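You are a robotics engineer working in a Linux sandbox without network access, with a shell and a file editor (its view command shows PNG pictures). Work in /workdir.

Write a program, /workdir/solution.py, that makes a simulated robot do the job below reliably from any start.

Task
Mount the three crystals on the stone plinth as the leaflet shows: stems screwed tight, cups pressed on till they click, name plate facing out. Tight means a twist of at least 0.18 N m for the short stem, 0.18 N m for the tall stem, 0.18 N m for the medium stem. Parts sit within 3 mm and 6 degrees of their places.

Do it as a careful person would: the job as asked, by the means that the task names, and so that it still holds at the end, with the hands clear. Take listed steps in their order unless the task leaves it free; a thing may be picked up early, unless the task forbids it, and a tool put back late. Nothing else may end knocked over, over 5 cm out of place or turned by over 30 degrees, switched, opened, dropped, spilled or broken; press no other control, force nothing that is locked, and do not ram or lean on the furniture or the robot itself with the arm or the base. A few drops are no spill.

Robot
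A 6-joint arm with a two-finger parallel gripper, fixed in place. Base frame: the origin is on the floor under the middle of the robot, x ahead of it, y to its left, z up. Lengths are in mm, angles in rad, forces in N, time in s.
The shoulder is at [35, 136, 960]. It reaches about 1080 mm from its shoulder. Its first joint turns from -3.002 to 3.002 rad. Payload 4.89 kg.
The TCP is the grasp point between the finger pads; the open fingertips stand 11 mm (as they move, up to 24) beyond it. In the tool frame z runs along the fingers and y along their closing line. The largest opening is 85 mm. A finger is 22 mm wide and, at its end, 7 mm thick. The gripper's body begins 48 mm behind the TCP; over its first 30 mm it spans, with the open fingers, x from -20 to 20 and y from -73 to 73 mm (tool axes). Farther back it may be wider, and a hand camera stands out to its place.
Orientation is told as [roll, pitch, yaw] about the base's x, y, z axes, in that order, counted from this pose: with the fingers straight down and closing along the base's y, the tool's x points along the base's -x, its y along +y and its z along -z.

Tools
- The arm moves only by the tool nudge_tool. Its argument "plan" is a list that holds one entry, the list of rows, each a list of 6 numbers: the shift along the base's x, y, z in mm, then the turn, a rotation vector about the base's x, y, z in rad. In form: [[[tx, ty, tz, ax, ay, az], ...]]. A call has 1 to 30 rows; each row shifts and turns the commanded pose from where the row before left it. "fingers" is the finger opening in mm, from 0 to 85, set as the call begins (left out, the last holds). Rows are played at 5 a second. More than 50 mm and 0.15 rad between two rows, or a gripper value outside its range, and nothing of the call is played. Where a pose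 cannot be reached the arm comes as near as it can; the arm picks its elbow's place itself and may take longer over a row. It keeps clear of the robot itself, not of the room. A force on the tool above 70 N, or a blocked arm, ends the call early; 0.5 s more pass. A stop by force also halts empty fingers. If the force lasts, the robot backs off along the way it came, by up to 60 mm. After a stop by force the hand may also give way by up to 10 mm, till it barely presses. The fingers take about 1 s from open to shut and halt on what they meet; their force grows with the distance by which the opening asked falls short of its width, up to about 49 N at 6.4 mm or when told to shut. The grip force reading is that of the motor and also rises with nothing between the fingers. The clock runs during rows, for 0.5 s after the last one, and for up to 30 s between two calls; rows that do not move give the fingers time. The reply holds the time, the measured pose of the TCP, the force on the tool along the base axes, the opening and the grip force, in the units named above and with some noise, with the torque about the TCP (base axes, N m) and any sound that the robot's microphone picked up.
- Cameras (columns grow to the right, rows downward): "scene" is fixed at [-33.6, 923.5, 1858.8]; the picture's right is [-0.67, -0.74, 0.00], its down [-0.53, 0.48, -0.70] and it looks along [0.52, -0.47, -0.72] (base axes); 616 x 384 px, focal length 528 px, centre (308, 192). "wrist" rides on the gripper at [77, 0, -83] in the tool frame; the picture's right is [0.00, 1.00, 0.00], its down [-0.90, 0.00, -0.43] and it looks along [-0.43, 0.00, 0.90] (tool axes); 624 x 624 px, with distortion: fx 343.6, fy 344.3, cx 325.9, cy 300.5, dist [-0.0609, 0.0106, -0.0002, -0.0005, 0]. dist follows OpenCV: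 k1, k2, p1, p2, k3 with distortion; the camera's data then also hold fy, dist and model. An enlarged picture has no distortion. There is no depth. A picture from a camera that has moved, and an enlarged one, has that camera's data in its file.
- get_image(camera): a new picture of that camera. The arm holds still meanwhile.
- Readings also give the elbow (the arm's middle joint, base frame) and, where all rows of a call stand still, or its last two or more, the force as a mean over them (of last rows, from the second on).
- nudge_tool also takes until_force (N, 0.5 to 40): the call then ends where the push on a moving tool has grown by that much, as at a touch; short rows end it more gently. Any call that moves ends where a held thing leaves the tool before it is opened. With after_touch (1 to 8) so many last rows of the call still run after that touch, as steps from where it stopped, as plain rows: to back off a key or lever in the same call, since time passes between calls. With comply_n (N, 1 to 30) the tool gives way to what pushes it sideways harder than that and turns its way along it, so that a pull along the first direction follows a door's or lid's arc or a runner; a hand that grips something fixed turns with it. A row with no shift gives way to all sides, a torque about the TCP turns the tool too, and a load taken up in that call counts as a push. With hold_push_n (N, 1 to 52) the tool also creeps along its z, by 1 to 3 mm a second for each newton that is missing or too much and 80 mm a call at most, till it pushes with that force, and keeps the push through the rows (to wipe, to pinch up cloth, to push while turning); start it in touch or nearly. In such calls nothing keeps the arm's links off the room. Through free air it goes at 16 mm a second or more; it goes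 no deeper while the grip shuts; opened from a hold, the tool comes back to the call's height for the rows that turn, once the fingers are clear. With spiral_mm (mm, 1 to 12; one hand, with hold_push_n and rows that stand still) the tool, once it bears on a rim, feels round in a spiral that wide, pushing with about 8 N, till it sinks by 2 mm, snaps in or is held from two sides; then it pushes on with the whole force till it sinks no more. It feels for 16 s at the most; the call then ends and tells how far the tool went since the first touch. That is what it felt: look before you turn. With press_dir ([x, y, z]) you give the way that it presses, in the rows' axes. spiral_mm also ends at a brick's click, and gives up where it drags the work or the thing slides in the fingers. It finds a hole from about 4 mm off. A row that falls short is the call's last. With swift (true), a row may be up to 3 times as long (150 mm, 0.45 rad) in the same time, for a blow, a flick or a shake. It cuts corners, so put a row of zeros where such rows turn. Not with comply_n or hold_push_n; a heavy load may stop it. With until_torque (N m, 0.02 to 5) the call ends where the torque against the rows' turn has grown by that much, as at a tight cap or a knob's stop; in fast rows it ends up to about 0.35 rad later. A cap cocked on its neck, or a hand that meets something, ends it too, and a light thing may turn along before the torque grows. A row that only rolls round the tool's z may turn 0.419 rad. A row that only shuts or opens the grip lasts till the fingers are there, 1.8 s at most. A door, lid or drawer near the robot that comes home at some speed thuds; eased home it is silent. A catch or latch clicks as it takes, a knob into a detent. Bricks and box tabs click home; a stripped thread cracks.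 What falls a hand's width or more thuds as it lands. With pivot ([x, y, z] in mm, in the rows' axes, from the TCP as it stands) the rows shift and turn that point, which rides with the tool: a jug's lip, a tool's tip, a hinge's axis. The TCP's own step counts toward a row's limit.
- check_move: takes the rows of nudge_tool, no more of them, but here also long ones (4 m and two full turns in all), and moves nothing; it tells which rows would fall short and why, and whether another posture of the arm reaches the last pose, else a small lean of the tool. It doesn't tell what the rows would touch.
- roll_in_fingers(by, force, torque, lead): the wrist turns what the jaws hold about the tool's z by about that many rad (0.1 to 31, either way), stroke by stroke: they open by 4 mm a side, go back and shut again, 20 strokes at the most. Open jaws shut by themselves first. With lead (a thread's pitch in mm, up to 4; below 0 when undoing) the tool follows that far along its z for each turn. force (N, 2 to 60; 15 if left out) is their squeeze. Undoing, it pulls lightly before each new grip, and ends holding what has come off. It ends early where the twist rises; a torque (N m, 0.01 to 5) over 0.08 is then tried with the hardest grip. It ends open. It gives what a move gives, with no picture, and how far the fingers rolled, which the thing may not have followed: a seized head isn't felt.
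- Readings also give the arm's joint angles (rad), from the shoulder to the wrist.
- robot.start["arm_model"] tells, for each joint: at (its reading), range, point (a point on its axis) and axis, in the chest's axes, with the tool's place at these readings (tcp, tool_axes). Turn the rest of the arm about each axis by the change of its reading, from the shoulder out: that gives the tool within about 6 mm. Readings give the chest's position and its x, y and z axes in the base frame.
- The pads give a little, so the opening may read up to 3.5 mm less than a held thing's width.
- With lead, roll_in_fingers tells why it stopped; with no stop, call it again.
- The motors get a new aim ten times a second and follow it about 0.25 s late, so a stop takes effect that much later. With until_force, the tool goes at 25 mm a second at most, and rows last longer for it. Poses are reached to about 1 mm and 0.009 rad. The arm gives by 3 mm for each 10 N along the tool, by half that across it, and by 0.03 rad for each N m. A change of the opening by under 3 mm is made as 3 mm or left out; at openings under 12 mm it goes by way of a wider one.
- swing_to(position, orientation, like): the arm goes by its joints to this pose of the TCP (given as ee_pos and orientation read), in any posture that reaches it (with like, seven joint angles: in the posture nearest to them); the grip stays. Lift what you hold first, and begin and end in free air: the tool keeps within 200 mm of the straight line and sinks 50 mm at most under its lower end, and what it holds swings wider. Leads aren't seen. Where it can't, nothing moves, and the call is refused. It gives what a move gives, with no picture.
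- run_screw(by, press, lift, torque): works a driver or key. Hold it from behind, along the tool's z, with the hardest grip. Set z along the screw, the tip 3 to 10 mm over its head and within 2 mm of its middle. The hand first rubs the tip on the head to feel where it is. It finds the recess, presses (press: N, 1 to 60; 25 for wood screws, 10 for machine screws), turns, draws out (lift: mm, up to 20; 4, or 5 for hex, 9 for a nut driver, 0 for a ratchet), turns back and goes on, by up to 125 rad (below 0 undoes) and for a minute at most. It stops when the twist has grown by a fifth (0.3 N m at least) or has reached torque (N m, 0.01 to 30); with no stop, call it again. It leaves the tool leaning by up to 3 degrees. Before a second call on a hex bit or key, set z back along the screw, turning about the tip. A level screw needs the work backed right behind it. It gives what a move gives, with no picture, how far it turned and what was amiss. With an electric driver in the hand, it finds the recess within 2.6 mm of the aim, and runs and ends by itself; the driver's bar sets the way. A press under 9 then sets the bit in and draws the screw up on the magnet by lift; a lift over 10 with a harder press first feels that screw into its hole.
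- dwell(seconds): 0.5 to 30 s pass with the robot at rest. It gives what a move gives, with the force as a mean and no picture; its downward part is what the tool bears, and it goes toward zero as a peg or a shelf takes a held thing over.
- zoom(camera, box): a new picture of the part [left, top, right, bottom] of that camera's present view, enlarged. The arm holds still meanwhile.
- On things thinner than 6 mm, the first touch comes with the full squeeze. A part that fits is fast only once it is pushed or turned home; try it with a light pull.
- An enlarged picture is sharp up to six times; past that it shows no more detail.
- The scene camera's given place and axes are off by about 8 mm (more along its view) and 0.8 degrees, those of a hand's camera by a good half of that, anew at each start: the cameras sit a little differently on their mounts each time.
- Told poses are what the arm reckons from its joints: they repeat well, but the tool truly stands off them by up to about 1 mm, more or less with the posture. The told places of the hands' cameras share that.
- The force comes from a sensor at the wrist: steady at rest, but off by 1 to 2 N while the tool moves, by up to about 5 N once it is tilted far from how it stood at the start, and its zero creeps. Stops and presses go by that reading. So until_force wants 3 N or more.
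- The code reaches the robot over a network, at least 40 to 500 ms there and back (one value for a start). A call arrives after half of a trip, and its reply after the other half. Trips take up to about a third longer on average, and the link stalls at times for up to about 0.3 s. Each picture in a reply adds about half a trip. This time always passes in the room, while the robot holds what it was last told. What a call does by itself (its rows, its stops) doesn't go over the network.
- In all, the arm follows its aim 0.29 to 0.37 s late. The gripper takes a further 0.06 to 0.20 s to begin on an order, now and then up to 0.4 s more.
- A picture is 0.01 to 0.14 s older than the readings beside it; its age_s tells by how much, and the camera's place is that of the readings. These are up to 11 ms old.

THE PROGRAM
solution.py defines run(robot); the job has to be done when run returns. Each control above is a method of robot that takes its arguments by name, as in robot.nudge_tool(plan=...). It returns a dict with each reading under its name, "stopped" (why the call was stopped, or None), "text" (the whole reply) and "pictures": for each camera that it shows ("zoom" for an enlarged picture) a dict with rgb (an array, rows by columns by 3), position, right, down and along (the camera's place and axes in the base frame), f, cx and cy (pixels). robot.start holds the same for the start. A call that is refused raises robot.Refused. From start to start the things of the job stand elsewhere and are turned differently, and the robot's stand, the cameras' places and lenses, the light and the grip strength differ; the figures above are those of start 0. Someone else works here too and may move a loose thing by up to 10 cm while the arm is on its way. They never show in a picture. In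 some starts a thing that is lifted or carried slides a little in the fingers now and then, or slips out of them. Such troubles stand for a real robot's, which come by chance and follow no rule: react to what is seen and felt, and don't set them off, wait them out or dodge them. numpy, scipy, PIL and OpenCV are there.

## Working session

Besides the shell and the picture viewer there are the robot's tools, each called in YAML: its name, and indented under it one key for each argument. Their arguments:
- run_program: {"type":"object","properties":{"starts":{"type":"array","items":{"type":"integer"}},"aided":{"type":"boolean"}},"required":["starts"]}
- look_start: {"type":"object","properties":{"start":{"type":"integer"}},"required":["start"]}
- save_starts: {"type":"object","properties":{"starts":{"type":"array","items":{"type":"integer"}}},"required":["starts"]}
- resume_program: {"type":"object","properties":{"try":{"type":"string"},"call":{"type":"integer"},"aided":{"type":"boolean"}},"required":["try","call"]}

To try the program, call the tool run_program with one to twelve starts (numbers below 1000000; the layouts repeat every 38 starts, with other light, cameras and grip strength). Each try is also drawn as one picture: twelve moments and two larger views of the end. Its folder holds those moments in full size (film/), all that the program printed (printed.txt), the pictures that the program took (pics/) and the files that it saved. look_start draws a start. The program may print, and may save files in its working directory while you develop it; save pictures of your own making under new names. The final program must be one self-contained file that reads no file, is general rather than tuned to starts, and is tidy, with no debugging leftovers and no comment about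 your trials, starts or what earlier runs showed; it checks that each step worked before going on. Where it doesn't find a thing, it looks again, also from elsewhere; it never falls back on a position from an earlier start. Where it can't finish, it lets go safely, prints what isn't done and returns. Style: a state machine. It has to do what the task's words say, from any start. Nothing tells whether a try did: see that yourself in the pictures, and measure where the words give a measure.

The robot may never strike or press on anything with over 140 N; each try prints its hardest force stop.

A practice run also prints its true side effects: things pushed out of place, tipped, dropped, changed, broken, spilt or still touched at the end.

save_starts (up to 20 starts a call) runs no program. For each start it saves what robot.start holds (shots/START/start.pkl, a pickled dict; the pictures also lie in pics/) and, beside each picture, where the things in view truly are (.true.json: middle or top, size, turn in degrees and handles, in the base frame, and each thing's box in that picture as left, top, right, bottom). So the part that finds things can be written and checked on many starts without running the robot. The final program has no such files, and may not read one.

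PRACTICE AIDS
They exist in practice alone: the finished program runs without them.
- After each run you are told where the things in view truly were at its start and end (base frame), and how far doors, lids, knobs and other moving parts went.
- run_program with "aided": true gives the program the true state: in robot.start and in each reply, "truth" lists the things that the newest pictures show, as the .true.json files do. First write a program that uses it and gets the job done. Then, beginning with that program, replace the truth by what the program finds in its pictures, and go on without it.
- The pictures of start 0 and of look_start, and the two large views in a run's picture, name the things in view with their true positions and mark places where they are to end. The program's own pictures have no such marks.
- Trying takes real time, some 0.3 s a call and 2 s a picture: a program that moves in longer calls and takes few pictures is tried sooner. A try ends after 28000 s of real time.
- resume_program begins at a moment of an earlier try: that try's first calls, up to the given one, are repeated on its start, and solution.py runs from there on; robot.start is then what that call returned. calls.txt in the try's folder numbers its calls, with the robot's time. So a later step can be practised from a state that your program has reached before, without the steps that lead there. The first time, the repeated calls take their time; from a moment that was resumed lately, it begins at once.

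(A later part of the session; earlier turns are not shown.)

View /tmp/m.png

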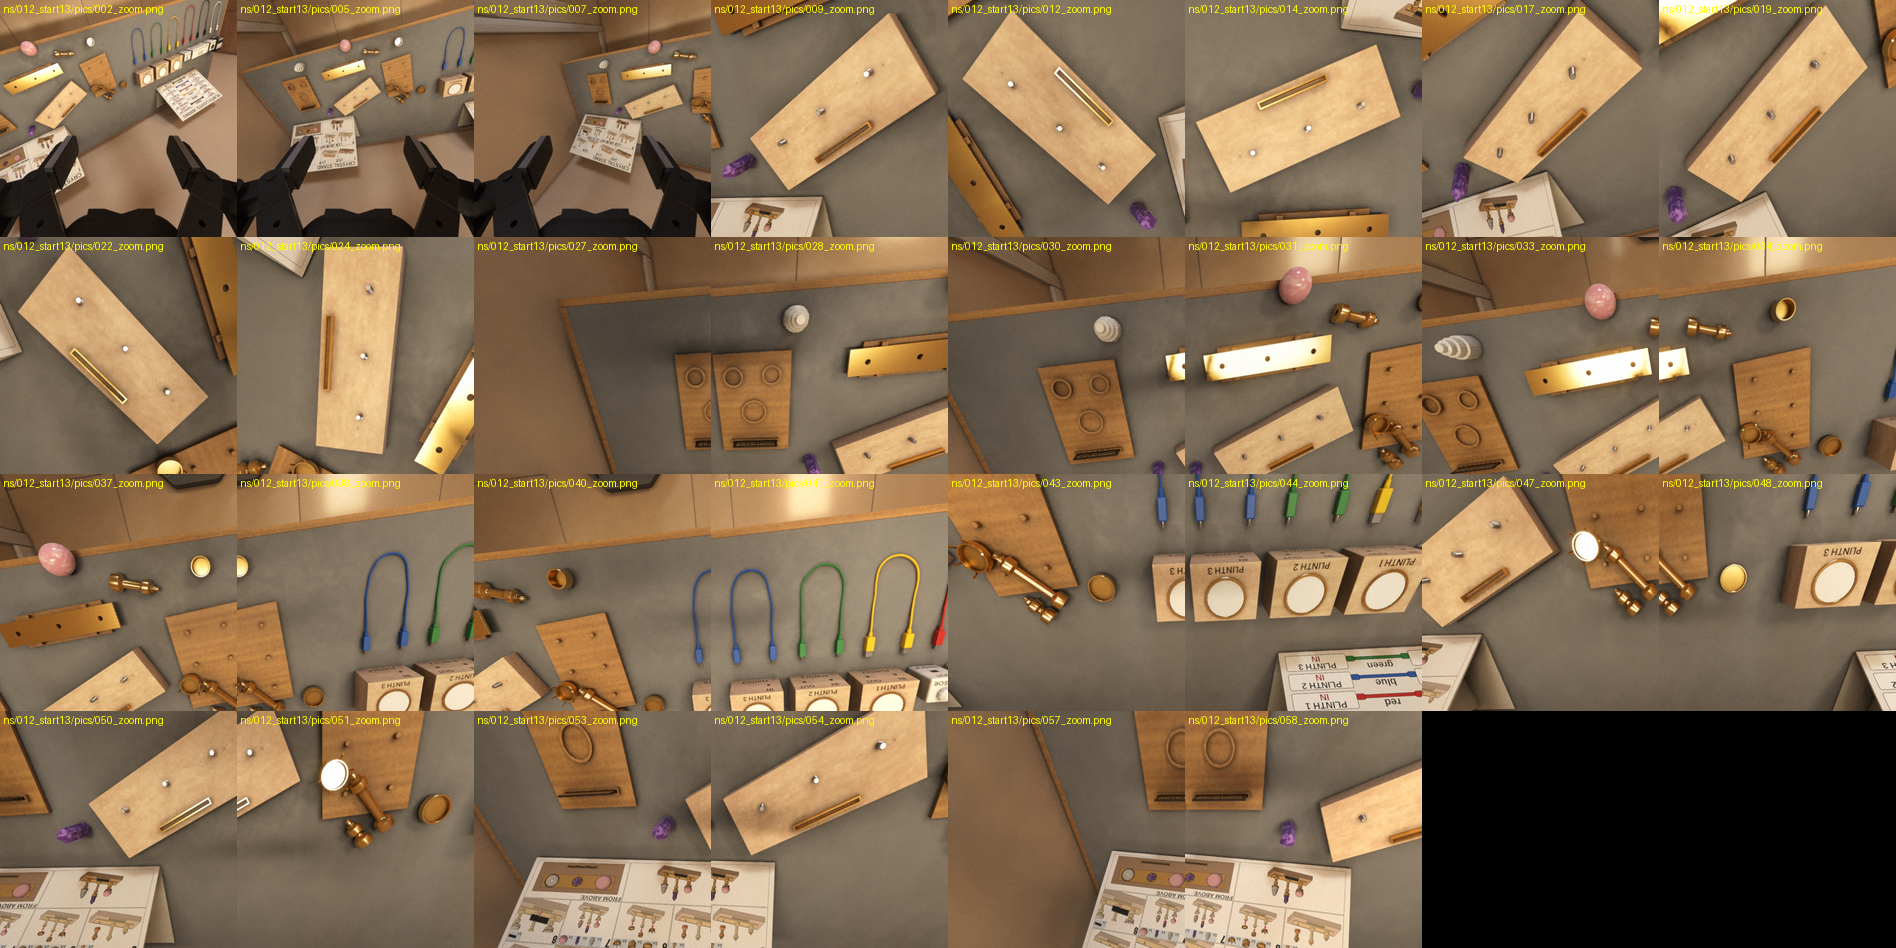

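```bash
cd /workdir && ls && wc -l src/*.py dev/*.py && cat src/a_geometry.py
```

```text
dev
lg.sh
mont.py
pics
runs
shots
solution.py
src
start0
tr.py
  164 src/a_geometry.py
  274 src/b_shapes.py
  303 src/c_vision.py
  102 src/d_scene.py
  158 src/e_arm.py
   95 src/f_survey.py
   54 dev/base.py
   11 dev/c1.py
   15 dev/c2.py
   18 dev/e1.py
   15 dev/e2.py
   12 dev/e3.py
   39 dev/e3lib.py
    6 dev/e4.py
   18 dev/e5.py
    6 dev/e6.py
   34 dev/logger.py
    9 dev/m3.py
   66 dev/meas.py
   14 dev/meas2.py
 1413 total
"""Mounts three crystals on a stone plinth, as the leaflet shows.

The hand camera is calibrated on the plinth, and every thing is found by fitting its
known outline to several pictures. Grips and paths are planned against a model of what
was seen. A state machine (class Job) takes the steps of the leaflet in their order.
Lengths are in mm, angles in rad, forces in N.
"""
import itertools

import cv2
import numpy as np
from scipy import ndimage
from scipy.spatial.transform import Rotation

X, Y, Z = np.eye(3)
FINGERS_DOWN = np.diag([-1.0, 1.0, -1.0])


class Trouble(Exception):
    """A step did not work; it may be tried again."""


class Slipped(Trouble):
    """The held thing has left the fingers."""


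# ---------------------------------------------------------------- geometry

def unit(v):
    return v / (np.linalg.norm(v, axis=-1, keepdims=True) + 1e-12)


def turn(vector):
    """Rotation matrix of a rotation vector."""
    return cv2.Rodrigues(np.asarray(vector, float))[0]


def turn_vector(matrix):
    return Rotation.from_matrix(matrix).as_rotvec()


def angle_between(a, b):
    return float(np.arccos(np.clip(unit(a) @ unit(b), -1, 1)))


def wrapped(angle, period=2 * np.pi):
    return (angle + period / 2) % period - period / 2


def heading(yaw):
    return np.array([np.cos(yaw), np.sin(yaw), 0.0])


def yaw_of(v):
    return float(np.arctan2(v[1], v[0]))


def turn_onto(a, b):
    """The shortest rotation that takes direction a to direction b."""
    return turn(unit(np.cross(a, b)) * angle_between(a, b))


class Pose:
    """A place p and axes R (as columns). pose @ other chains two poses."""

    def __init__(self, p=(0, 0, 0), R=np.eye(3)):
        self.p = np.array(p, float)
        self.R = np.array(R, float)

    def __matmul__(self, other):
        return Pose(self.at(other.p), self.R @ other.R)

    def inverse(self):
        return Pose(-self.p @ self.R, self.R.T)

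    def at(self, local):
        return np.asarray(local) @ self.R.T + self.p

    def local(self, points):
        return (np.asarray(points) - self.p) @ self.R

    def shifted(self, by):
        return Pose(self.p + by, self.R)

    def turned(self, matrix, about):
        return Pose(about + matrix @ (self.p - about), matrix @ self.R)

    @property
    def axis(self):
        return self.R[:, 2]


def level_pose(p, yaw):
    return Pose(p, turn(yaw * Z))


class Kinematics:
    """Closed-form joint angles for the elbow-up posture, with lengths from the arm model."""

    def __init__(self, start):
        model = start["arm_model"]
        used = [0, 1, 3, 4, 5, 6]
        point = np.array(model["point"])[used]
        axis = np.array(model["axis"])[used]
        self.limits = np.array(model["range"])[used]
        self.base = point[0] + start["chest position"]
        self.upper = np.linalg.norm(np.cross(point[2] - point[1], axis[1]))
        self.fore = np.linalg.norm(np.cross(point[3] - point[2], axis[1]))
        self.aside = (point[4] - point[0]) @ axis[1]
        self.wrist = abs((point[5] - point[4]) @ axis[4])
        self.hand = (np.array(model["tcp"]) - point[4]) @ axis[5]

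    def joints(self, tool):
        """The six joint angles, or None out of reach."""
        w = tool.p - self.hand * tool.axis - self.base
        radius = np.hypot(w[0], w[1])
        if radius < 1.5 * self.aside:
            return None
        swing = yaw_of(w) - np.arcsin(self.aside / radius)
        m = turn(-swing * Z) @ tool.R @ FINGERS_DOWN
        pitch = np.arctan2(m[0, 2], m[2, 2])
        out = w @ heading(swing) - self.wrist * np.cos(pitch)
        up = w[2] + self.wrist * np.sin(pitch)
        bend = (out ** 2 + up ** 2 - self.upper ** 2 - self.fore ** 2) / (2 * self.upper * self.fore)
        if abs(bend) > 1:
            return None
        elbow = np.arccos(bend)
        lift = np.arctan2(out, up) - np.arctan2(self.fore * np.sin(elbow), self.upper + self.fore * bend)
        return np.array([swing, lift, elbow, lift + elbow - pitch,
                         np.pi / 2 + np.arcsin(np.clip(m[1, 2], -1, 1)), -np.arctan2(m[1, 0], m[1, 1])])

    def easy_joints(self, tool, spare=1.0):
        """The joint angles if they keep away from limits and singular postures, else None."""
        q = self.joints(tool)
        if q is None or abs(q[4] - np.pi / 2) > 1.4 - 0.15 * spare:
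            return None
        margin = spare * np.array([0.1, 0.1, 0.3, 0.15, 0.1, 0.1])
        return q if np.all((q > self.limits[:, 0] + margin) & (q < self.limits[:, 1] - margin)) else None

    @staticmethod
    def wrist_angles(q):
        """The hand's pitch, side lean and spin relative to the arm's plane."""
        return np.array([q[1] + q[2] - q[3], np.pi / 2 - q[4], -q[5]])

    def posed(self, point, wrist, local=(0, 0, 0)):
        """The tool pose with these wrist angles that puts a point of the tool frame at point."""
        R = turn(wrist[0] * Y) @ turn(wrist[1] * X) @ turn(wrist[2] * Z) @ FINGERS_DOWN
        aside = self.aside + R[1] @ (self.hand * Z + local)
        away = point - self.base
        R = turn((yaw_of(away) - np.arcsin(np.clip(aside / np.hypot(*away[:2]), -1, 1))) * Z) @ R
        return Pose(point - R @ local, R)

    def link_balls(self, q):
        """Balls (x, y, z, radius) that cover the forearm and the wrist."""
        frame = level_pose(self.base, q[0])
        elbow = self.upper * np.array([np.sin(q[1]), 0, np.cos(q[1])])
        wrist = elbow + self.fore * np.array([np.sin(q[1] + q[2]), 0, np.cos(q[1] + q[2])])
        onward = turn((q[1] + q[2] - q[3]) * Y)[:, 0]
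        centres = [wrist + t * (elbow - wrist) for t in np.linspace(0, 1, 8)]
        centres += [wrist + y * Y for y in (-20, 45, 90, self.aside)]
        centres += [wrist + self.aside * Y + t * onward for t in (-25, 50)]
        return np.column_stack([frame.at(centres), np.full(len(centres), 48.0)])
```

```bash
cd /workdir && cat src/b_shapes.py
```

```text
# ---------------------------------------------------------------- shapes
# An outline is an array of rows (point, tangent, weight) in the thing's own frame.
# A solid is a row (centre, half sizes, 1 for an upright cylinder or 0 for a box).

def line(a, b, step, weight=1.0):
    a, b = np.array(a, float), np.array(b, float)
    length = np.linalg.norm(b - a)
    n = max(1, round(length / step))
    t = (np.arange(n)[:, None] + 0.5) / n
    return np.column_stack([a + t * (b - a), np.tile([*unit(b - a), weight * length / (n * step)], (n, 1))])


def loop(corners, step):
    return np.vstack([line(a, b, step) for a, b in zip(corners, corners[1:] + corners[:1])])


def rectangle(hx, hy, z, step, y=0.0):
    return loop([(-hx, y - hy, z), (hx, y - hy, z), (hx, y + hy, z), (-hx, y + hy, z)], step)


def circle(centre, radius, step):
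    n = max(8, round(2 * np.pi * radius / step))
    a = (np.arange(n) + 0.5) * 2 * np.pi / n
    out = np.column_stack([np.cos(a), np.sin(a), np.zeros(n)])
    return np.column_stack([np.add(centre, radius * out), np.cross(Z, out), np.ones(n)])


def box(hx, hy, z0, z1, x=0.0, y=0.0):
    return [x, y, (z0 + z1) / 2, hx, hy, (z1 - z0) / 2, 0]


def cylinder(radius, z0, z1, x=0.0, y=0.0):
    return [x, y, (z0 + z1) / 2, radius, radius, (z1 - z0) / 2, 1]


class Flat:
    """A thing that stands level and shows the same edges from anywhere above."""

    def __init__(self, edges, solids, colour, patch):
        self.edges = np.vstack(edges)
        self.solids = np.array(solids, float)
        self.colour = colour
        self.patch = np.array(patch, float)

    def outline(self, eye):
        return self.edges


class Turned:
    """A solid of revolution about z, given by its profile (radius, height) from the foot up."""

    STEP = 1.6
    symmetry = None

    def __init__(self, profile, solids, colour):
        self.profile = np.array(profile, float)
        self.solids = np.array(solids, float)
        self.colour = colour
        self.radius, self.height = self.profile.max(0)
        section = np.zeros((int(4 * self.height) + 9, int(8 * self.radius) + 17), np.uint8)
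        self._middle = section.shape[1] // 2
        both = np.vstack([self.profile, self.profile[::-1] * [-1, 1]])
        cv2.fillPoly(section, [np.rint(4 * both + [self._middle, 4]).astype(np.int32)], 1)
        self._section = cv2.erode(section, np.ones((5, 5), np.uint8))
        cloud = np.random.default_rng(0).uniform([-self.radius, -self.radius, 0],
                                                 [self.radius, self.radius, self.height], (900, 3))
        self.patch = cloud[self._inside(cloud)][:120]
        self._cache = {}

    def _inside(self, points):
        rows, columns = self._section.shape
        r = np.rint(4 * np.hypot(points[..., 0], points[..., 1])).astype(int) + self._middle
        z = np.rint(4 * points[..., 2]).astype(int) + 4
        return self._section[np.clip(z, 0, rows - 1), np.minimum(r, columns - 1)] > 0

    def unhidden(self, edges, eye):
        ray = unit(eye - edges[:, :3])[:, None] * np.arange(1.0, 70.0, 0.8)[:, None]
        return edges[~self._inside(edges[:, None, :3] + ray).any(1)]

    def _outline_from(self, eye):
        """Silhouettes and creases for an eye in the x-z plane."""
        normals = unit(np.diff(self.profile, axis=0))[:, ::-1] * [1, -1]
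        pieces = []
        for k, (nr, nz) in enumerate(normals):
            (r0, z0), (r1, z1) = self.profile[k:k + 2]
            c = (nr * r0 - nz * (eye[2] - z0)) / (nr * eye[0] + 1e-9)
            if abs(c) < 1:
                for s in np.sqrt(1 - c * c) * np.array([-1, 1]):
                    pieces.append(line((r0 * c, r0 * s, z0), (r1 * c, r1 * s, z1), self.STEP))
            if k > 0:
                ring = circle((0, 0, z0), r0, self.STEP)
                sight = np.column_stack([eye[0] * ring[:, 0] / r0 - r0, np.full(len(ring), eye[2] - z0)])
                faces = (sight @ normals[k - 1:k + 1].T > 0).sum(1)
                crease = 0.35 if normals[k - 1] @ normals[k] < 0.8 else 0.0
                ring[:, 6] = np.array([0.0, 1.0, crease])[faces]
                pieces.append(ring[ring[:, 6] > 0])
        return self.unhidden(np.vstack(pieces), eye)

    def outline(self, eye):
        middle = self.height / 2 * Z
        key = round(angle_between(eye - middle, Z) / 0.04), round(2 * np.log2(np.linalg.norm(eye - middle)))
        if key not in self._cache:
            self._cache[key] = self._outline_from(middle + 2 ** (key[1] / 2) * turn(0.04 * key[0] * Y)[:, 2])
        edges, spin = self._cache[key], turn(-yaw_of(eye) * Z)
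        return np.column_stack([edges[:, :3] @ spin, edges[:, 3:6] @ spin, edges[:, 6]])


class Ball(Turned):
    def __init__(self, radius, colour):
        a = np.linspace(0, np.pi, 13)
        super().__init__(radius * np.column_stack([np.sin(a), 1 - np.cos(a)]),
                         [cylinder(radius, 0.3 * radius, 1.7 * radius), cylinder(0.7 * radius, 0, 2 * radius)], colour)

    def outline(self, eye):
        sight = eye - self.radius * Z
        near = self.radius ** 2 / np.linalg.norm(sight)
        ring = circle((0, 0, near), np.sqrt(self.radius ** 2 - near ** 2), self.STEP)
        R = turn_onto(Z, sight)
        return np.column_stack([ring[:, :3] @ R.T + self.radius * Z, ring[:, 3:6] @ R.T, ring[:, 6]])


class Clawed(Turned):
    """A cup with six prongs, one of them toward its x."""

    symmetry = np.pi / 3

    def outline(self, eye):
        prongs = []
        for out in map(heading, np.arange(6) * self.symmetry):
            a, b = 20.5 * out + 23.5 * Z, 26.3 * out + 33.5 * Z
            side = 1.3 * unit(np.cross(b - a, eye - a))
            prongs += [line(a + side, b + side, 2.3, 1.3), line(a - side, b - side, 2.3, 1.3)]
        return np.vstack([super().outline(eye), self.unhidden(np.vstack(prongs), eye)])


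class Pointed(Turned):
    """A six-sided prism with a point, one corner toward its x."""

    symmetry = np.pi / 3

    def __init__(self, radius, shoulder, height, colour):
        super().__init__([(0, 0), (0.9 * radius, 0), (0.9 * radius, shoulder), (0, height)],
                         [cylinder(0.95 * radius, 0, shoulder + 5), cylinder(0.6 * radius, shoulder, height)], colour)
        low = [radius * heading(k * self.symmetry) for k in range(6)]
        high = [p + shoulder * Z for p in low]
        wall = [heading((k - 0.5) * self.symmetry) for k in range(6)]
        roof = [np.cross(high[k] - high[k - 1], height * Z - high[k]) for k in range(6)]
        edges, faces = [], []
        for k in range(6):
            for a, b, pair in ((low[k - 1], low[k], (-Z, wall[k])), (high[k - 1], high[k], (wall[k], roof[k])),
                               (low[k - 1], high[k - 1], (wall[k - 1], wall[k])),
                               (high[k - 1], height * Z, (roof[k - 1], roof[k]))):
                edges.append(line(a, b, self.STEP))
                faces += [pair] * len(edges[-1])
        self._edges, self._faces = np.vstack(edges), np.array(faces)

    def outline(self, eye):
        edges = self._edges.copy()
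        faces = (np.einsum("nij,nj->ni", self._faces, eye - edges[:, :3]) > 0).sum(1)
        edges[:, 6] *= np.array([0.0, 1.0, 0.3])[faces]
        return edges[faces > 0]


def stem(length):
    top = length - 9
    return Turned([(0, 0), (14.5, 0), (14.5, 14), (7, 19), (7, top - 21.5), (12.5, top - 18), (12.5, top - 7),
                   (7.2, top - 4), (8, top), (4, top), (4, length - 1.5), (2.8, length), (0, length)],
                  [cylinder(14.5, 0, 15), cylinder(11, 15, 18), cylinder(7.5, 0, top),
                   cylinder(12.5, top - 19.5, top - 5.5), cylinder(4, top, length)], "brass")


def cup(radius, height, kind=Turned, more=()):
    return kind([(0, 0), (8, 0), (8, 9.5), (radius, 9.5), (radius, height), (radius - 2, height),
                 (radius - 2, CUP_FLOOR), (0, CUP_FLOOR)],
                [cylinder(8, 0, 10), cylinder(radius, 9.5, height), *more], "brass")


def sheet(hx, hy, z):
    return [(x, y, z) for x in np.linspace(-hx, hx, 8) for y in np.linspace(-hy, hy, 5)]


BENCH_HEIGHT = 740.0  # the usual height of a bench; the calibration measures the true one
PLINTH_TOP, STUD_TOP, STUD_Y, STUD_PITCH = 34.0, 49.0, 14.8, 80.0
SLOT_Y, SLOT_TOP = -35.2, 42.0
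PLATE_THICKNESS, BOARD_TOP, REST_TOP, CUP_FLOOR, PIN_LENGTH = 5.0, 10.0, 19.0, 14.0, 9.0
STUDS = (-STUD_PITCH, 0.0, STUD_PITCH)

SHAPES = {
    "plinth": Flat([rectangle(130, 50, PLINTH_TOP, 4), rectangle(49.5, 5, SLOT_TOP, 4, SLOT_Y)]
                   + [circle((x, STUD_Y, STUD_TOP), 3.3, 2) for x in STUDS],
                   [box(130, 50, 0, PLINTH_TOP), box(49.5, 5, 0, SLOT_TOP, y=SLOT_Y)]
                   + [cylinder(4, 0, STUD_TOP, x, STUD_Y) for x in STUDS], "stone", sheet(120, 42, PLINTH_TOP)),
    "leaflet": Flat([loop([(-210, -96, 3), (210, -96, 3), (210, 95, 265), (-210, 95, 265)], 10)],
                    [box(210, 96 - 6 * k, 0, 16.6 * (k + 1), y=6 * k) for k in range(16)], "white",
                    [(x, 95 * t, 134 + 131 * t) for x, t, _ in sheet(195, 0.9, 0)]),
    "peg board": Flat([rectangle(70, 100, BOARD_TOP, 5)],
                      [box(70, 100, 0, BOARD_TOP)], "wood", sheet(62, 92, BOARD_TOP)),
    "crystal board": Flat([rectangle(70, 100, BOARD_TOP, 5)],
                          [box(70, 100, 0, BOARD_TOP)], "wood", sheet(62, 92, BOARD_TOP)),
    "plate rest": Flat([rectangle(85, 30, 9, 5)], [box(85, 30, 0, 9)], "wood", sheet(80, 25, 9)),
    "step plate": Flat([rectangle(110, 22, PLATE_THICKNESS, 4)]
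                       + [circle((x, 0, PLATE_THICKNESS), 4.8, 2) for x in STUDS],
                       [box(110, 22, 0, PLATE_THICKNESS)], "brass", sheet(104, 17, PLATE_THICKNESS)),
    "name plate": Flat([rectangle(45, 1.5, 30, 2)], [box(45, 1.5, 0, 30)], "black",
                       [(x, 0, 19 + z) for x, z, _ in sheet(42, 8, 0)]),
    "short stem": stem(54),
    "tall stem": stem(109),
    "medium stem": stem(79),
    "claw cup": cup(20, 22, Clawed, [cylinder(27.5, 22, 34)]),
    "deep cup": cup(16, 32),
    "wide cup": cup(22, 21),
    "rose quartz ball": Ball(24, "pink"),
    "amethyst point": Pointed(13, 58, 76, "violet"),
    "selenite tower": Turned([(0, 0), (18, 0), (19, 1), (18.8, 30.5), (15.5, 32.5), (15, 47), (11.5, 49), (11, 59),
                              (7, 61), (6, 68.3), (0, 68.3)],
                             [cylinder(19, 0, 32), cylinder(15.5, 0, 48), cylinder(11.5, 0, 60), cylinder(7, 0, 68)],
                             "white"),
}


# ---------------------------------------------------------------- the hand

CAMERA = Pose((77, 0, -82.1), np.array([[0, 1, 0], [-0.9028, 0, -0.43], [-0.43, 0, 0.9028]]).T)


def fingertip(gap):
    """How far the fingertips stand beyond the TCP at this opening."""
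    return np.sqrt(57.5 ** 2 - (gap / 2 - 5.5) ** 2) - 33.0


def hand_balls(gap):
    """Balls (x, y, z, radius) in the tool frame that cover the hand with a safe margin."""
    tip, half = fingertip(gap), gap / 2
    side = [(x, half + y, tip - z, 1.2) for x in (-11, -5.5, 0, 5.5, 11) for y in (0, 7.5)
            for z in (0, 6, 12, 19, 26, 33)]
    side += [(x, half + 10.5, tip - z, 5.5) for x in (-4, 4) for z in (10, 17, 24, 31, 38)]
    side += [(x, half + y, tip - 49, 14) for x in (-6, 6) for y in (13, 22)]
    for t in (0.33, 0.67, 1.0):
        side.append((0, half + 24 + t * (35 - half), tip - 49 - t * (tip + 30), 15))
        side += [(x, 14 + (1 - t) * half, tip - 49 - t * (tip + 23), 12) for x in (-12, 12)]
    side += [(0, 18, -69, 24), (0, 35, -90, 24), (20, 20, -110, 16), (-20, 20, -110, 16)]
    middle = [(86.5, 0, -97, 26), (60, 0, -108, 19), (35, 0, -113, 19), (-40, 0, -95, 26), (-40, 0, -110, 26)]
    middle += [(0, 0, -z, 47) for z in range(130, 280, 28)]
    return np.vstack([side, np.array(side) * [1, -1, 1, 1], middle])


def hand_hulls(gap):
    """Corner points of the pieces of the hand that the camera sees."""
    tip, half = fingertip(gap), gap / 2

    def block(x, ys, zs):
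        return np.array(list(itertools.product((-x, x), ys, zs)), float)

    knuckle = block(16, (half + 1, half + 31), (tip - 58, tip - 38))
    side = [block(11, (half, half + 7.5), (tip - 38, tip)), block(8, (half + 7, half + 15), (tip - 40, tip - 6)),
            np.vstack([knuckle, block(20, (5, 67), (-70, -75))])]
    return side + [hull * [1, -1, 1] for hull in side] + [block(20, (-42, 42), (-46, -75))]


def moved_balls(pose, balls):
    return np.column_stack([pose.at(balls[:, :3]), balls[:, 3]])


def skin_balls(shape):
    """Small balls all over a thing, in its own frame."""
    points = []
    for x, y, z, hx, hy, hz, is_round in shape.solids:
        for level in np.linspace(z - hz, z + hz, int(hz / 6) + 2):
            ring = circle((0, 0, level), hx, 10) if is_round else rectangle(hx, hy, level, 8)
            points.append(ring[:, :3] + [x, y, 0])
    points = np.vstack(points)
    return np.column_stack([points, np.full(len(points), 0.5)])
```

```bash
cd /workdir && cat src/c_vision.py
```

```text
# ---------------------------------------------------------------- pictures

def ramp(value, zero, one):
    return np.clip((value - zero) / (one - zero), 0, 1)


def sample(image, uv):
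    """Values of an image at the points uv (n x 2 or n x m x 2); 0 outside it."""
    grid = np.asarray(uv, np.float32).reshape(len(uv), -1, 2)
    return cv2.remap(image, grid, None, cv2.INTER_LINEAR).reshape(uv.shape[:-1] + image.shape[2:])


class Optics:
    """What is learnt about the hand camera: its offset on the mount and the bench's tint in it."""

    def __init__(self):
        self.offset = Pose()
        self.tint = np.zeros(2)


class View:
    """One picture without distortion, as log brightness and two log colour ratios."""

    BINS = 8

    def __init__(self, tones, free, told, focal, centre, optics):
        self.tones, self.free, self.told = tones, free, told
        self.focal, self.centre, self.optics = focal, np.array(centre), optics
        self._maps = {}

    @classmethod
    def of(cls, picture, optics, gap):
        r, g, b = cv2.split(np.log(cv2.GaussianBlur(np.float32(picture["rgb"]), (0, 0), 0.7) + 12))
        tones = cv2.merge([(r + g + b) / 3, r - b, g - (r + b) / 2])
        axes = Rotation.from_matrix(np.column_stack([picture[k] for k in ("right", "down", "along")])).as_matrix()
        view = cls(tones, np.ones(r.shape, np.uint8), Pose(picture["position"], axes),
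                   picture["f"], (picture["cx"] - 0.5, picture["cy"] - 0.5), optics)
        rim = round(view.focal * (0.02 if optics.offset.p.any() else 0.1))
        for hull in hand_hulls(gap):
            view.hide(view.tool.at(hull), rim)
        return view

    @property
    def camera(self):
        return self.told @ self.optics.offset

    @property
    def tool(self):
        return self.told @ CAMERA.inverse()

    def hide(self, corners, rim=1):
        """Leaves out what a convex body covers."""
        polygon = [cv2.convexHull(np.int32(np.clip(self.project(corners), -30000, 30000)))]
        cv2.fillPoly(self.free, polygon, 0)
        cv2.polylines(self.free, polygon, True, 0, rim)

    def project(self, points):
        q = self.camera.local(points)
        return q[..., :2] / np.maximum(q[..., 2:], 1.0) * self.focal + self.centre

    def sees(self, points):
        return sample(self.free, self.project(points)) > 0

    def grain(self, point):
        """Millimetres per pixel at a point."""
        return self.camera.local(point)[2] / self.focal

    def edges(self):
        """Per pixel: edge strength over the noise, and the edge normal's doubled angle as cosine and sine."""
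        if "edges" not in self._maps:
            image = cv2.GaussianBlur(self.tones * np.float32([1.0, 1.2, 1.5]), (0, 0), 0.6)
            gx, gy = cv2.Scharr(image, -1, 1, 0, scale=1 / 32), cv2.Scharr(image, -1, 0, 1, scale=1 / 32)
            c, s = (gx * gx - gy * gy).sum(2), 2 * (gx * gy).sum(2)
            power = np.hypot(c, s) + 1e-12
            strength = np.sqrt(power)
            noise = 0.006 + 3 * np.median(strength[self.free > 0][::7])
            self._maps["edges"] = cv2.merge([strength / np.float32(noise), c / power, s / power])
        return self._maps["edges"]

    def colour(self, kind):
        """Per pixel, from 0 to 1: how well it has the colour of this kind of thing."""
        if kind not in self._maps:
            light, warm, green = cv2.split(cv2.GaussianBlur(self.tones, (0, 0), 0.8))
            warm, green = warm - self.optics.tint[0], green - self.optics.tint[1]
            grey = ramp(np.abs(warm), 0.24, 0.12) * ramp(np.abs(green), 0.1, 0.05)
            bench = light[(grey > 0.8) & (self.free > 0)]
            light = light - (np.median(bench) if len(bench) > 2000 else np.median(light))
            self._maps[kind] = np.float32({
                "bench": lambda: grey * ramp(light, 0.42, 0.3),
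                "white": lambda: ramp(np.abs(warm), 0.35, 0.2) * ramp(np.abs(green), 0.1, 0.05) * ramp(light, 0, 0.25),
                "stone": lambda: ramp(warm, 0.75, 0.55) * ramp(light, 0, 0.25),
                "wood": lambda: ramp(warm, 0.3, 0.5),
                "brass": lambda: np.maximum(ramp(warm, 0.2, 0.5), ramp(light, 0.45, 0.6)),
                "pink": lambda: ramp(green, -0.03, -0.08) * ramp(warm, 0.0, 0.08) * ramp(light, -0.6, -0.3),
                "violet": lambda: ramp(green, -0.08, -0.2) * ramp(warm, 0.15, 0.0),
                "black": lambda: ramp(light, -0.2, -0.6),
            }[kind]())
        return self._maps[kind]

    def plumb(self, level, grain):
        """The picture as a camera looking straight down would see it, grain mm per pixel at that level."""
        key = "plumb", round(level), grain
        if key not in self._maps:
            camera = self.camera
            focal = (camera.p[2] - level) / grain
            rows, columns = self.free.shape
            to_ray = FINGERS_DOWN @ camera.R @ np.array([[1, 0, -self.centre[0]], [0, 1, -self.centre[1]],
                                                         [0, 0, self.focal]])
            rays = np.array([[0, 0, 1], [columns, 0, 1], [0, rows, 1], [columns, rows, 1]]) @ to_ray.T
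            corners = focal * np.clip(rays[:, :2] / np.maximum(rays[:, 2:], 1e-3), -1.8, 1.8)
            centre, size = -corners.min(0), tuple(int(n) + 2 for n in np.ptp(corners, axis=0))
            warp = np.array([[focal, 0, centre[0]], [0, focal, centre[1]], [0, 0, 1]]) @ to_ray
            tones = cv2.GaussianBlur(self.tones, (0, 0), 0.35 * self.focal / focal)
            optics = Optics()
            optics.tint = self.optics.tint
            self._maps[key] = View(cv2.warpPerspective(tones, warp, size, borderMode=cv2.BORDER_REPLICATE),
                                   cv2.warpPerspective(self.free, warp, size, flags=cv2.INTER_NEAREST),
                                   Pose(camera.p, FINGERS_DOWN), focal, centre, optics)
        return self._maps[key]

    def edge_votes(self):
        """For each edge direction, how well an edge of that direction is found near each pixel."""
        if "votes" not in self._maps:
            strength, c, s = cv2.split(self.edges())
            ridge = ramp(strength / (cv2.dilate(strength, np.ones((3, 3))) + 1e-6), 0.55, 0.85)
            sure = ridge * strength ** 2 / (strength ** 2 + 1)
            votes = []
            for a in np.arange(self.BINS) * 2 * np.pi / self.BINS:
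                vote = np.float32(sure * ramp(c * np.cos(a) + s * np.sin(a), 0.45, 0.9))
                votes.append(cv2.GaussianBlur(cv2.dilate(vote, np.ones((3, 3))), (0, 0), 0.9))
            self._maps["votes"] = np.array(votes) - 0.7 * np.mean(votes, axis=0)
        return self._maps["votes"]


def best_views(views, points, count):
    """Up to count views that show most of the points, from directions as different as possible."""
    middle = np.mean(points, axis=0)
    shares = [view.sees(points).mean() for view in views]
    left = [(view, share, unit(view.camera.p - middle)) for view, share in zip(views, shares) if share > 0.4]
    chosen = []

    def worth(entry):
        view, share, ray = entry
        apart = min([angle_between(ray, other[2]) for other in chosen], default=0.5)
        return share ** 2 * ray[2] / np.sqrt(view.grain(middle)) * (0.05 + min(apart, 0.5))

    while left and len(chosen) < count:
        chosen.append(left.pop(int(np.argmax([worth(entry) for entry in left]))))
    return [entry[0] for entry in chosen]


# ---------------------------------------------------------------- fitting outlines

class Trace:
    """The edges that one view shows within reach (mm) of each point of a thing's outline."""

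    def __init__(self, view, shape, pose, reach):
        camera = view.camera
        outline = shape.outline(pose.local(camera.p))
        outline = outline[view.sees(pose.at(outline[:, :3]))]
        self.view, self.count = view, len(outline)
        if not self.count:
            return
        self.points = pose.at(outline[:, :3])
        across = np.cross(unit(self.points - camera.p), outline[:, 3:6] @ pose.R.T)
        self.weights = outline[:, 6] * np.linalg.norm(across, axis=1)
        self.normals = unit(across)
        self.grain = view.grain(self.points.mean(0))
        step = max(0.7 * self.grain, reach / 24)
        steps = step * np.arange(-int(reach / step) - 2, int(reach / step) + 3)
        uv = view.project(self.points)
        per_mm = view.project(self.points + self.normals) - uv
        strength, c, s = np.moveaxis(sample(view.edges(), uv[:, None] + steps[:, None] * per_mm[:, None]), 2, 0)
        seen = self.normals @ camera.R
        angle = 2 * np.arctan2(seen[:, 1:2], seen[:, :1])
        aligned = ramp(c * np.cos(angle) + s * np.sin(angle), 0.55, 0.93)[:, 1:-1]
        before, here, after = strength[:, :-2], strength[:, 1:-1], strength[:, 2:]
        peak = (here > before) & (here >= after)
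        self.sure = peak * aligned * here ** 2 / (here ** 2 + 1)
        self.pull = self.sure * np.sqrt(np.minimum(here, 9.0))
        self.offsets = steps[1:-1] + peak * step * 0.5 * (before - after) / np.minimum(before - 2 * here + after, -1e-6)

    def _near(self, moved, spread):
        return np.exp(-0.5 * ((self.offsets - moved) / max(spread, 0.8 * self.grain)) ** 2)

    def targets(self, moved, spread):
        """Where the edges draw each point along its normal, and how firmly."""
        pull = self.pull * self._near(moved[:, None], spread)
        total = pull.sum(1) + 1e-9
        firm = self.weights * total / (total + 0.3) / max(spread, 0.8 * self.grain) ** 2
        return (pull * self.offsets).sum(1) / total, firm

    def found(self, spread):
        return self.weights @ (self.sure * self._near(0.0, spread)).max(1)

    def lever(self, about):
        """Motion of the points along their normals per shift and per turn about a point."""
        return np.hstack([self.normals, np.cross(self.points - about, self.normals)])


def traces(views, shape, pose, reach):
    return [trace for trace in (Trace(view, shape, pose, reach) for view in views) if trace.count > 5]


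def solve(found, levers, spread, give):
    """The small motion that lays the outlines on the edges; give is how far each unknown may go."""
    step = np.zeros(len(give))
    for _ in range(4):
        matrix, vector = np.diag(1 / (np.square(give) + 1e-14)), np.zeros(len(give))
        for trace, lever in zip(found, levers):
            target, firm = trace.targets(lever @ step, spread)
            matrix += 0.1 * lever.T @ (firm[:, None] * lever)
            vector += 0.1 * lever.T @ (firm * target)
        step = np.linalg.solve(matrix, vector)
    return step


LEVEL = (5, 5, 0, 0, 0, 0.2)
UPRIGHT = (5, 5, 5, 0, 0, 0.2)
FREE = (5, 5, 5, 0.15, 0.15, 0.15)


def fit(shape, pose, views, give, spreads=(2.5, 1.5, 0.9, 0.5, 0.3), axes=np.eye(3)):
    """Refines a thing's pose; give holds the freedom of its shifts and turns along the axes."""
    basis = np.kron(np.eye(2), axes)
    for spread in spreads:
        middle = pose.at(shape.patch.mean(0))
        found = traces(views, shape, pose, 3 * spread)
        step = basis @ solve(found, [trace.lever(middle) @ basis for trace in found], spread, give)
        pose = pose.turned(turn(step[3:]), middle).shifted(step[:3])
    return pose


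def calibrate(optics, plinth, views):
    """Fits the plinth's pose and the camera's offset on its mount together."""
    for spread in (6, 5, 4, 3, 2, 1.5, 1, 0.7, 0.5, 0.5, 0.4):
        found = traces(views, SHAPES["plinth"], plinth, 3 * spread)
        levers = [np.hstack([t.lever(plinth.p), -t.lever(t.view.camera.p) @ np.kron(np.eye(2), t.view.camera.R)])
                  for t in found]
        step = solve(found, levers, spread, (8, 8, 2, 0, 0, 0.1, 4, 4, 4, 0.008, 0.008, 0.008))
        plinth = plinth.turned(turn(step[3:6]), plinth.p).shifted(step[:3])
        optics.offset = optics.offset @ Pose(step[6:9], turn(step[9:]))
    return plinth


def likeness(shape, pose, views, spread=0.6):
    """From 0 to 1: how much of the outline the views show there, and whether the colour is right."""
    found = traces(views, shape, pose, 3 * spread)
    if not found:
        return 0.0
    edge = sum(trace.found(spread) for trace in found) / (sum(trace.weights.sum() for trace in found) + 3)
    patch = pose.at(shape.patch)
    tones = np.concatenate([sample(t.view.colour(shape.colour), t.view.project(patch))[t.view.sees(patch)]
                            for t in found])
    return float(edge * (ramp(tones.mean(), 0.15, 0.7) if len(tones) else 1.0))


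def sweep(shape, views, spots, attitudes, grain, keep, count=4):
    """Tries the thing at all spots (n x 3) in all attitudes (poses relative to a spot); the best poses."""
    scores = np.zeros((len(attitudes), len(spots)))
    size = np.abs(shape.patch - shape.patch.mean(0)).max()
    tiles = np.unique(np.floor(spots[:, :2] / (70 * grain)), axis=0, return_inverse=True)[1].ravel()
    for tile in np.unique(tiles):
        members = np.flatnonzero(tiles == tile)
        middle = spots[members].mean(0)
        around = np.vstack([spots[members][::1 + len(members) // 20] + size * d for d in (X, -X, Y, -Y)])
        votes, seen = np.zeros((2, len(attitudes), len(members)))
        for view in best_views(views, around, count):
            view = view.plumb(middle[2], grain)
            eye, (rows, columns) = view.camera.p, view.free.shape
            table, tone = view.edge_votes() * view.free, view.colour(shape.colour) * view.free
            for k, attitude in enumerate(attitudes):
                pose = attitude.shifted(middle)
                outline = shape.outline(pose.local(eye))
                outline = outline[::1 + len(outline) // 70]
                points, patch = pose.at(outline[:, :3]), pose.at(shape.patch[::1 + len(shape.patch) // 14])
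                uv = view.project(points)
                along = view.project(points + outline[:, 3:6] @ pose.R.T) - uv
                weights = outline[:, 6] * np.linalg.norm(along, axis=1)
                bins = np.rint(np.arctan2(along[:, 0], -along[:, 1]) / np.pi * view.BINS).astype(int) % view.BINS
                shifts = np.rint((spots[members] - middle)[:, :2] * [-1, 1] / view.grain(patch.mean(0))).astype(int)
                pixels = np.rint(np.vstack([uv, view.project(patch)])).astype(int)
                u = np.clip(shifts[:, :1] + pixels[:, 0], 0, columns - 1)
                index = np.clip(shifts[:, 1:] + pixels[:, 1], 0, rows - 1) * columns + u
                edge = table.take(index[:, :len(uv)] + bins * rows * columns) @ (weights / weights.sum())
                shown = view.free.take(index[:, len(uv):]).mean(1)
                votes[k] += edge * ramp(tone.take(index[:, len(uv):]).mean(1) / (shown + 1e-6), 0.1, 0.8)
                seen[k] += shown
        scores[:, members] = votes / (seen + 0.3)
    best = []
    centre = shape.patch.mean(0)
    for flat in np.argsort(-scores, axis=None)[:3000]:
        k, n = np.unravel_index(flat, scores.shape)
        if len(best) == keep or scores[k, n] < 0.08:
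            break
        pose = attitudes[k].shifted(spots[n])
        column = 0 if isinstance(shape, Flat) else 2
        if all(np.linalg.norm(pose.at(centre) - other.at(centre)) > 6 * grain
               or pose.R[:, column] @ other.R[:, column] < 0.87 for other in best):
            best.append(pose)
    return best
```

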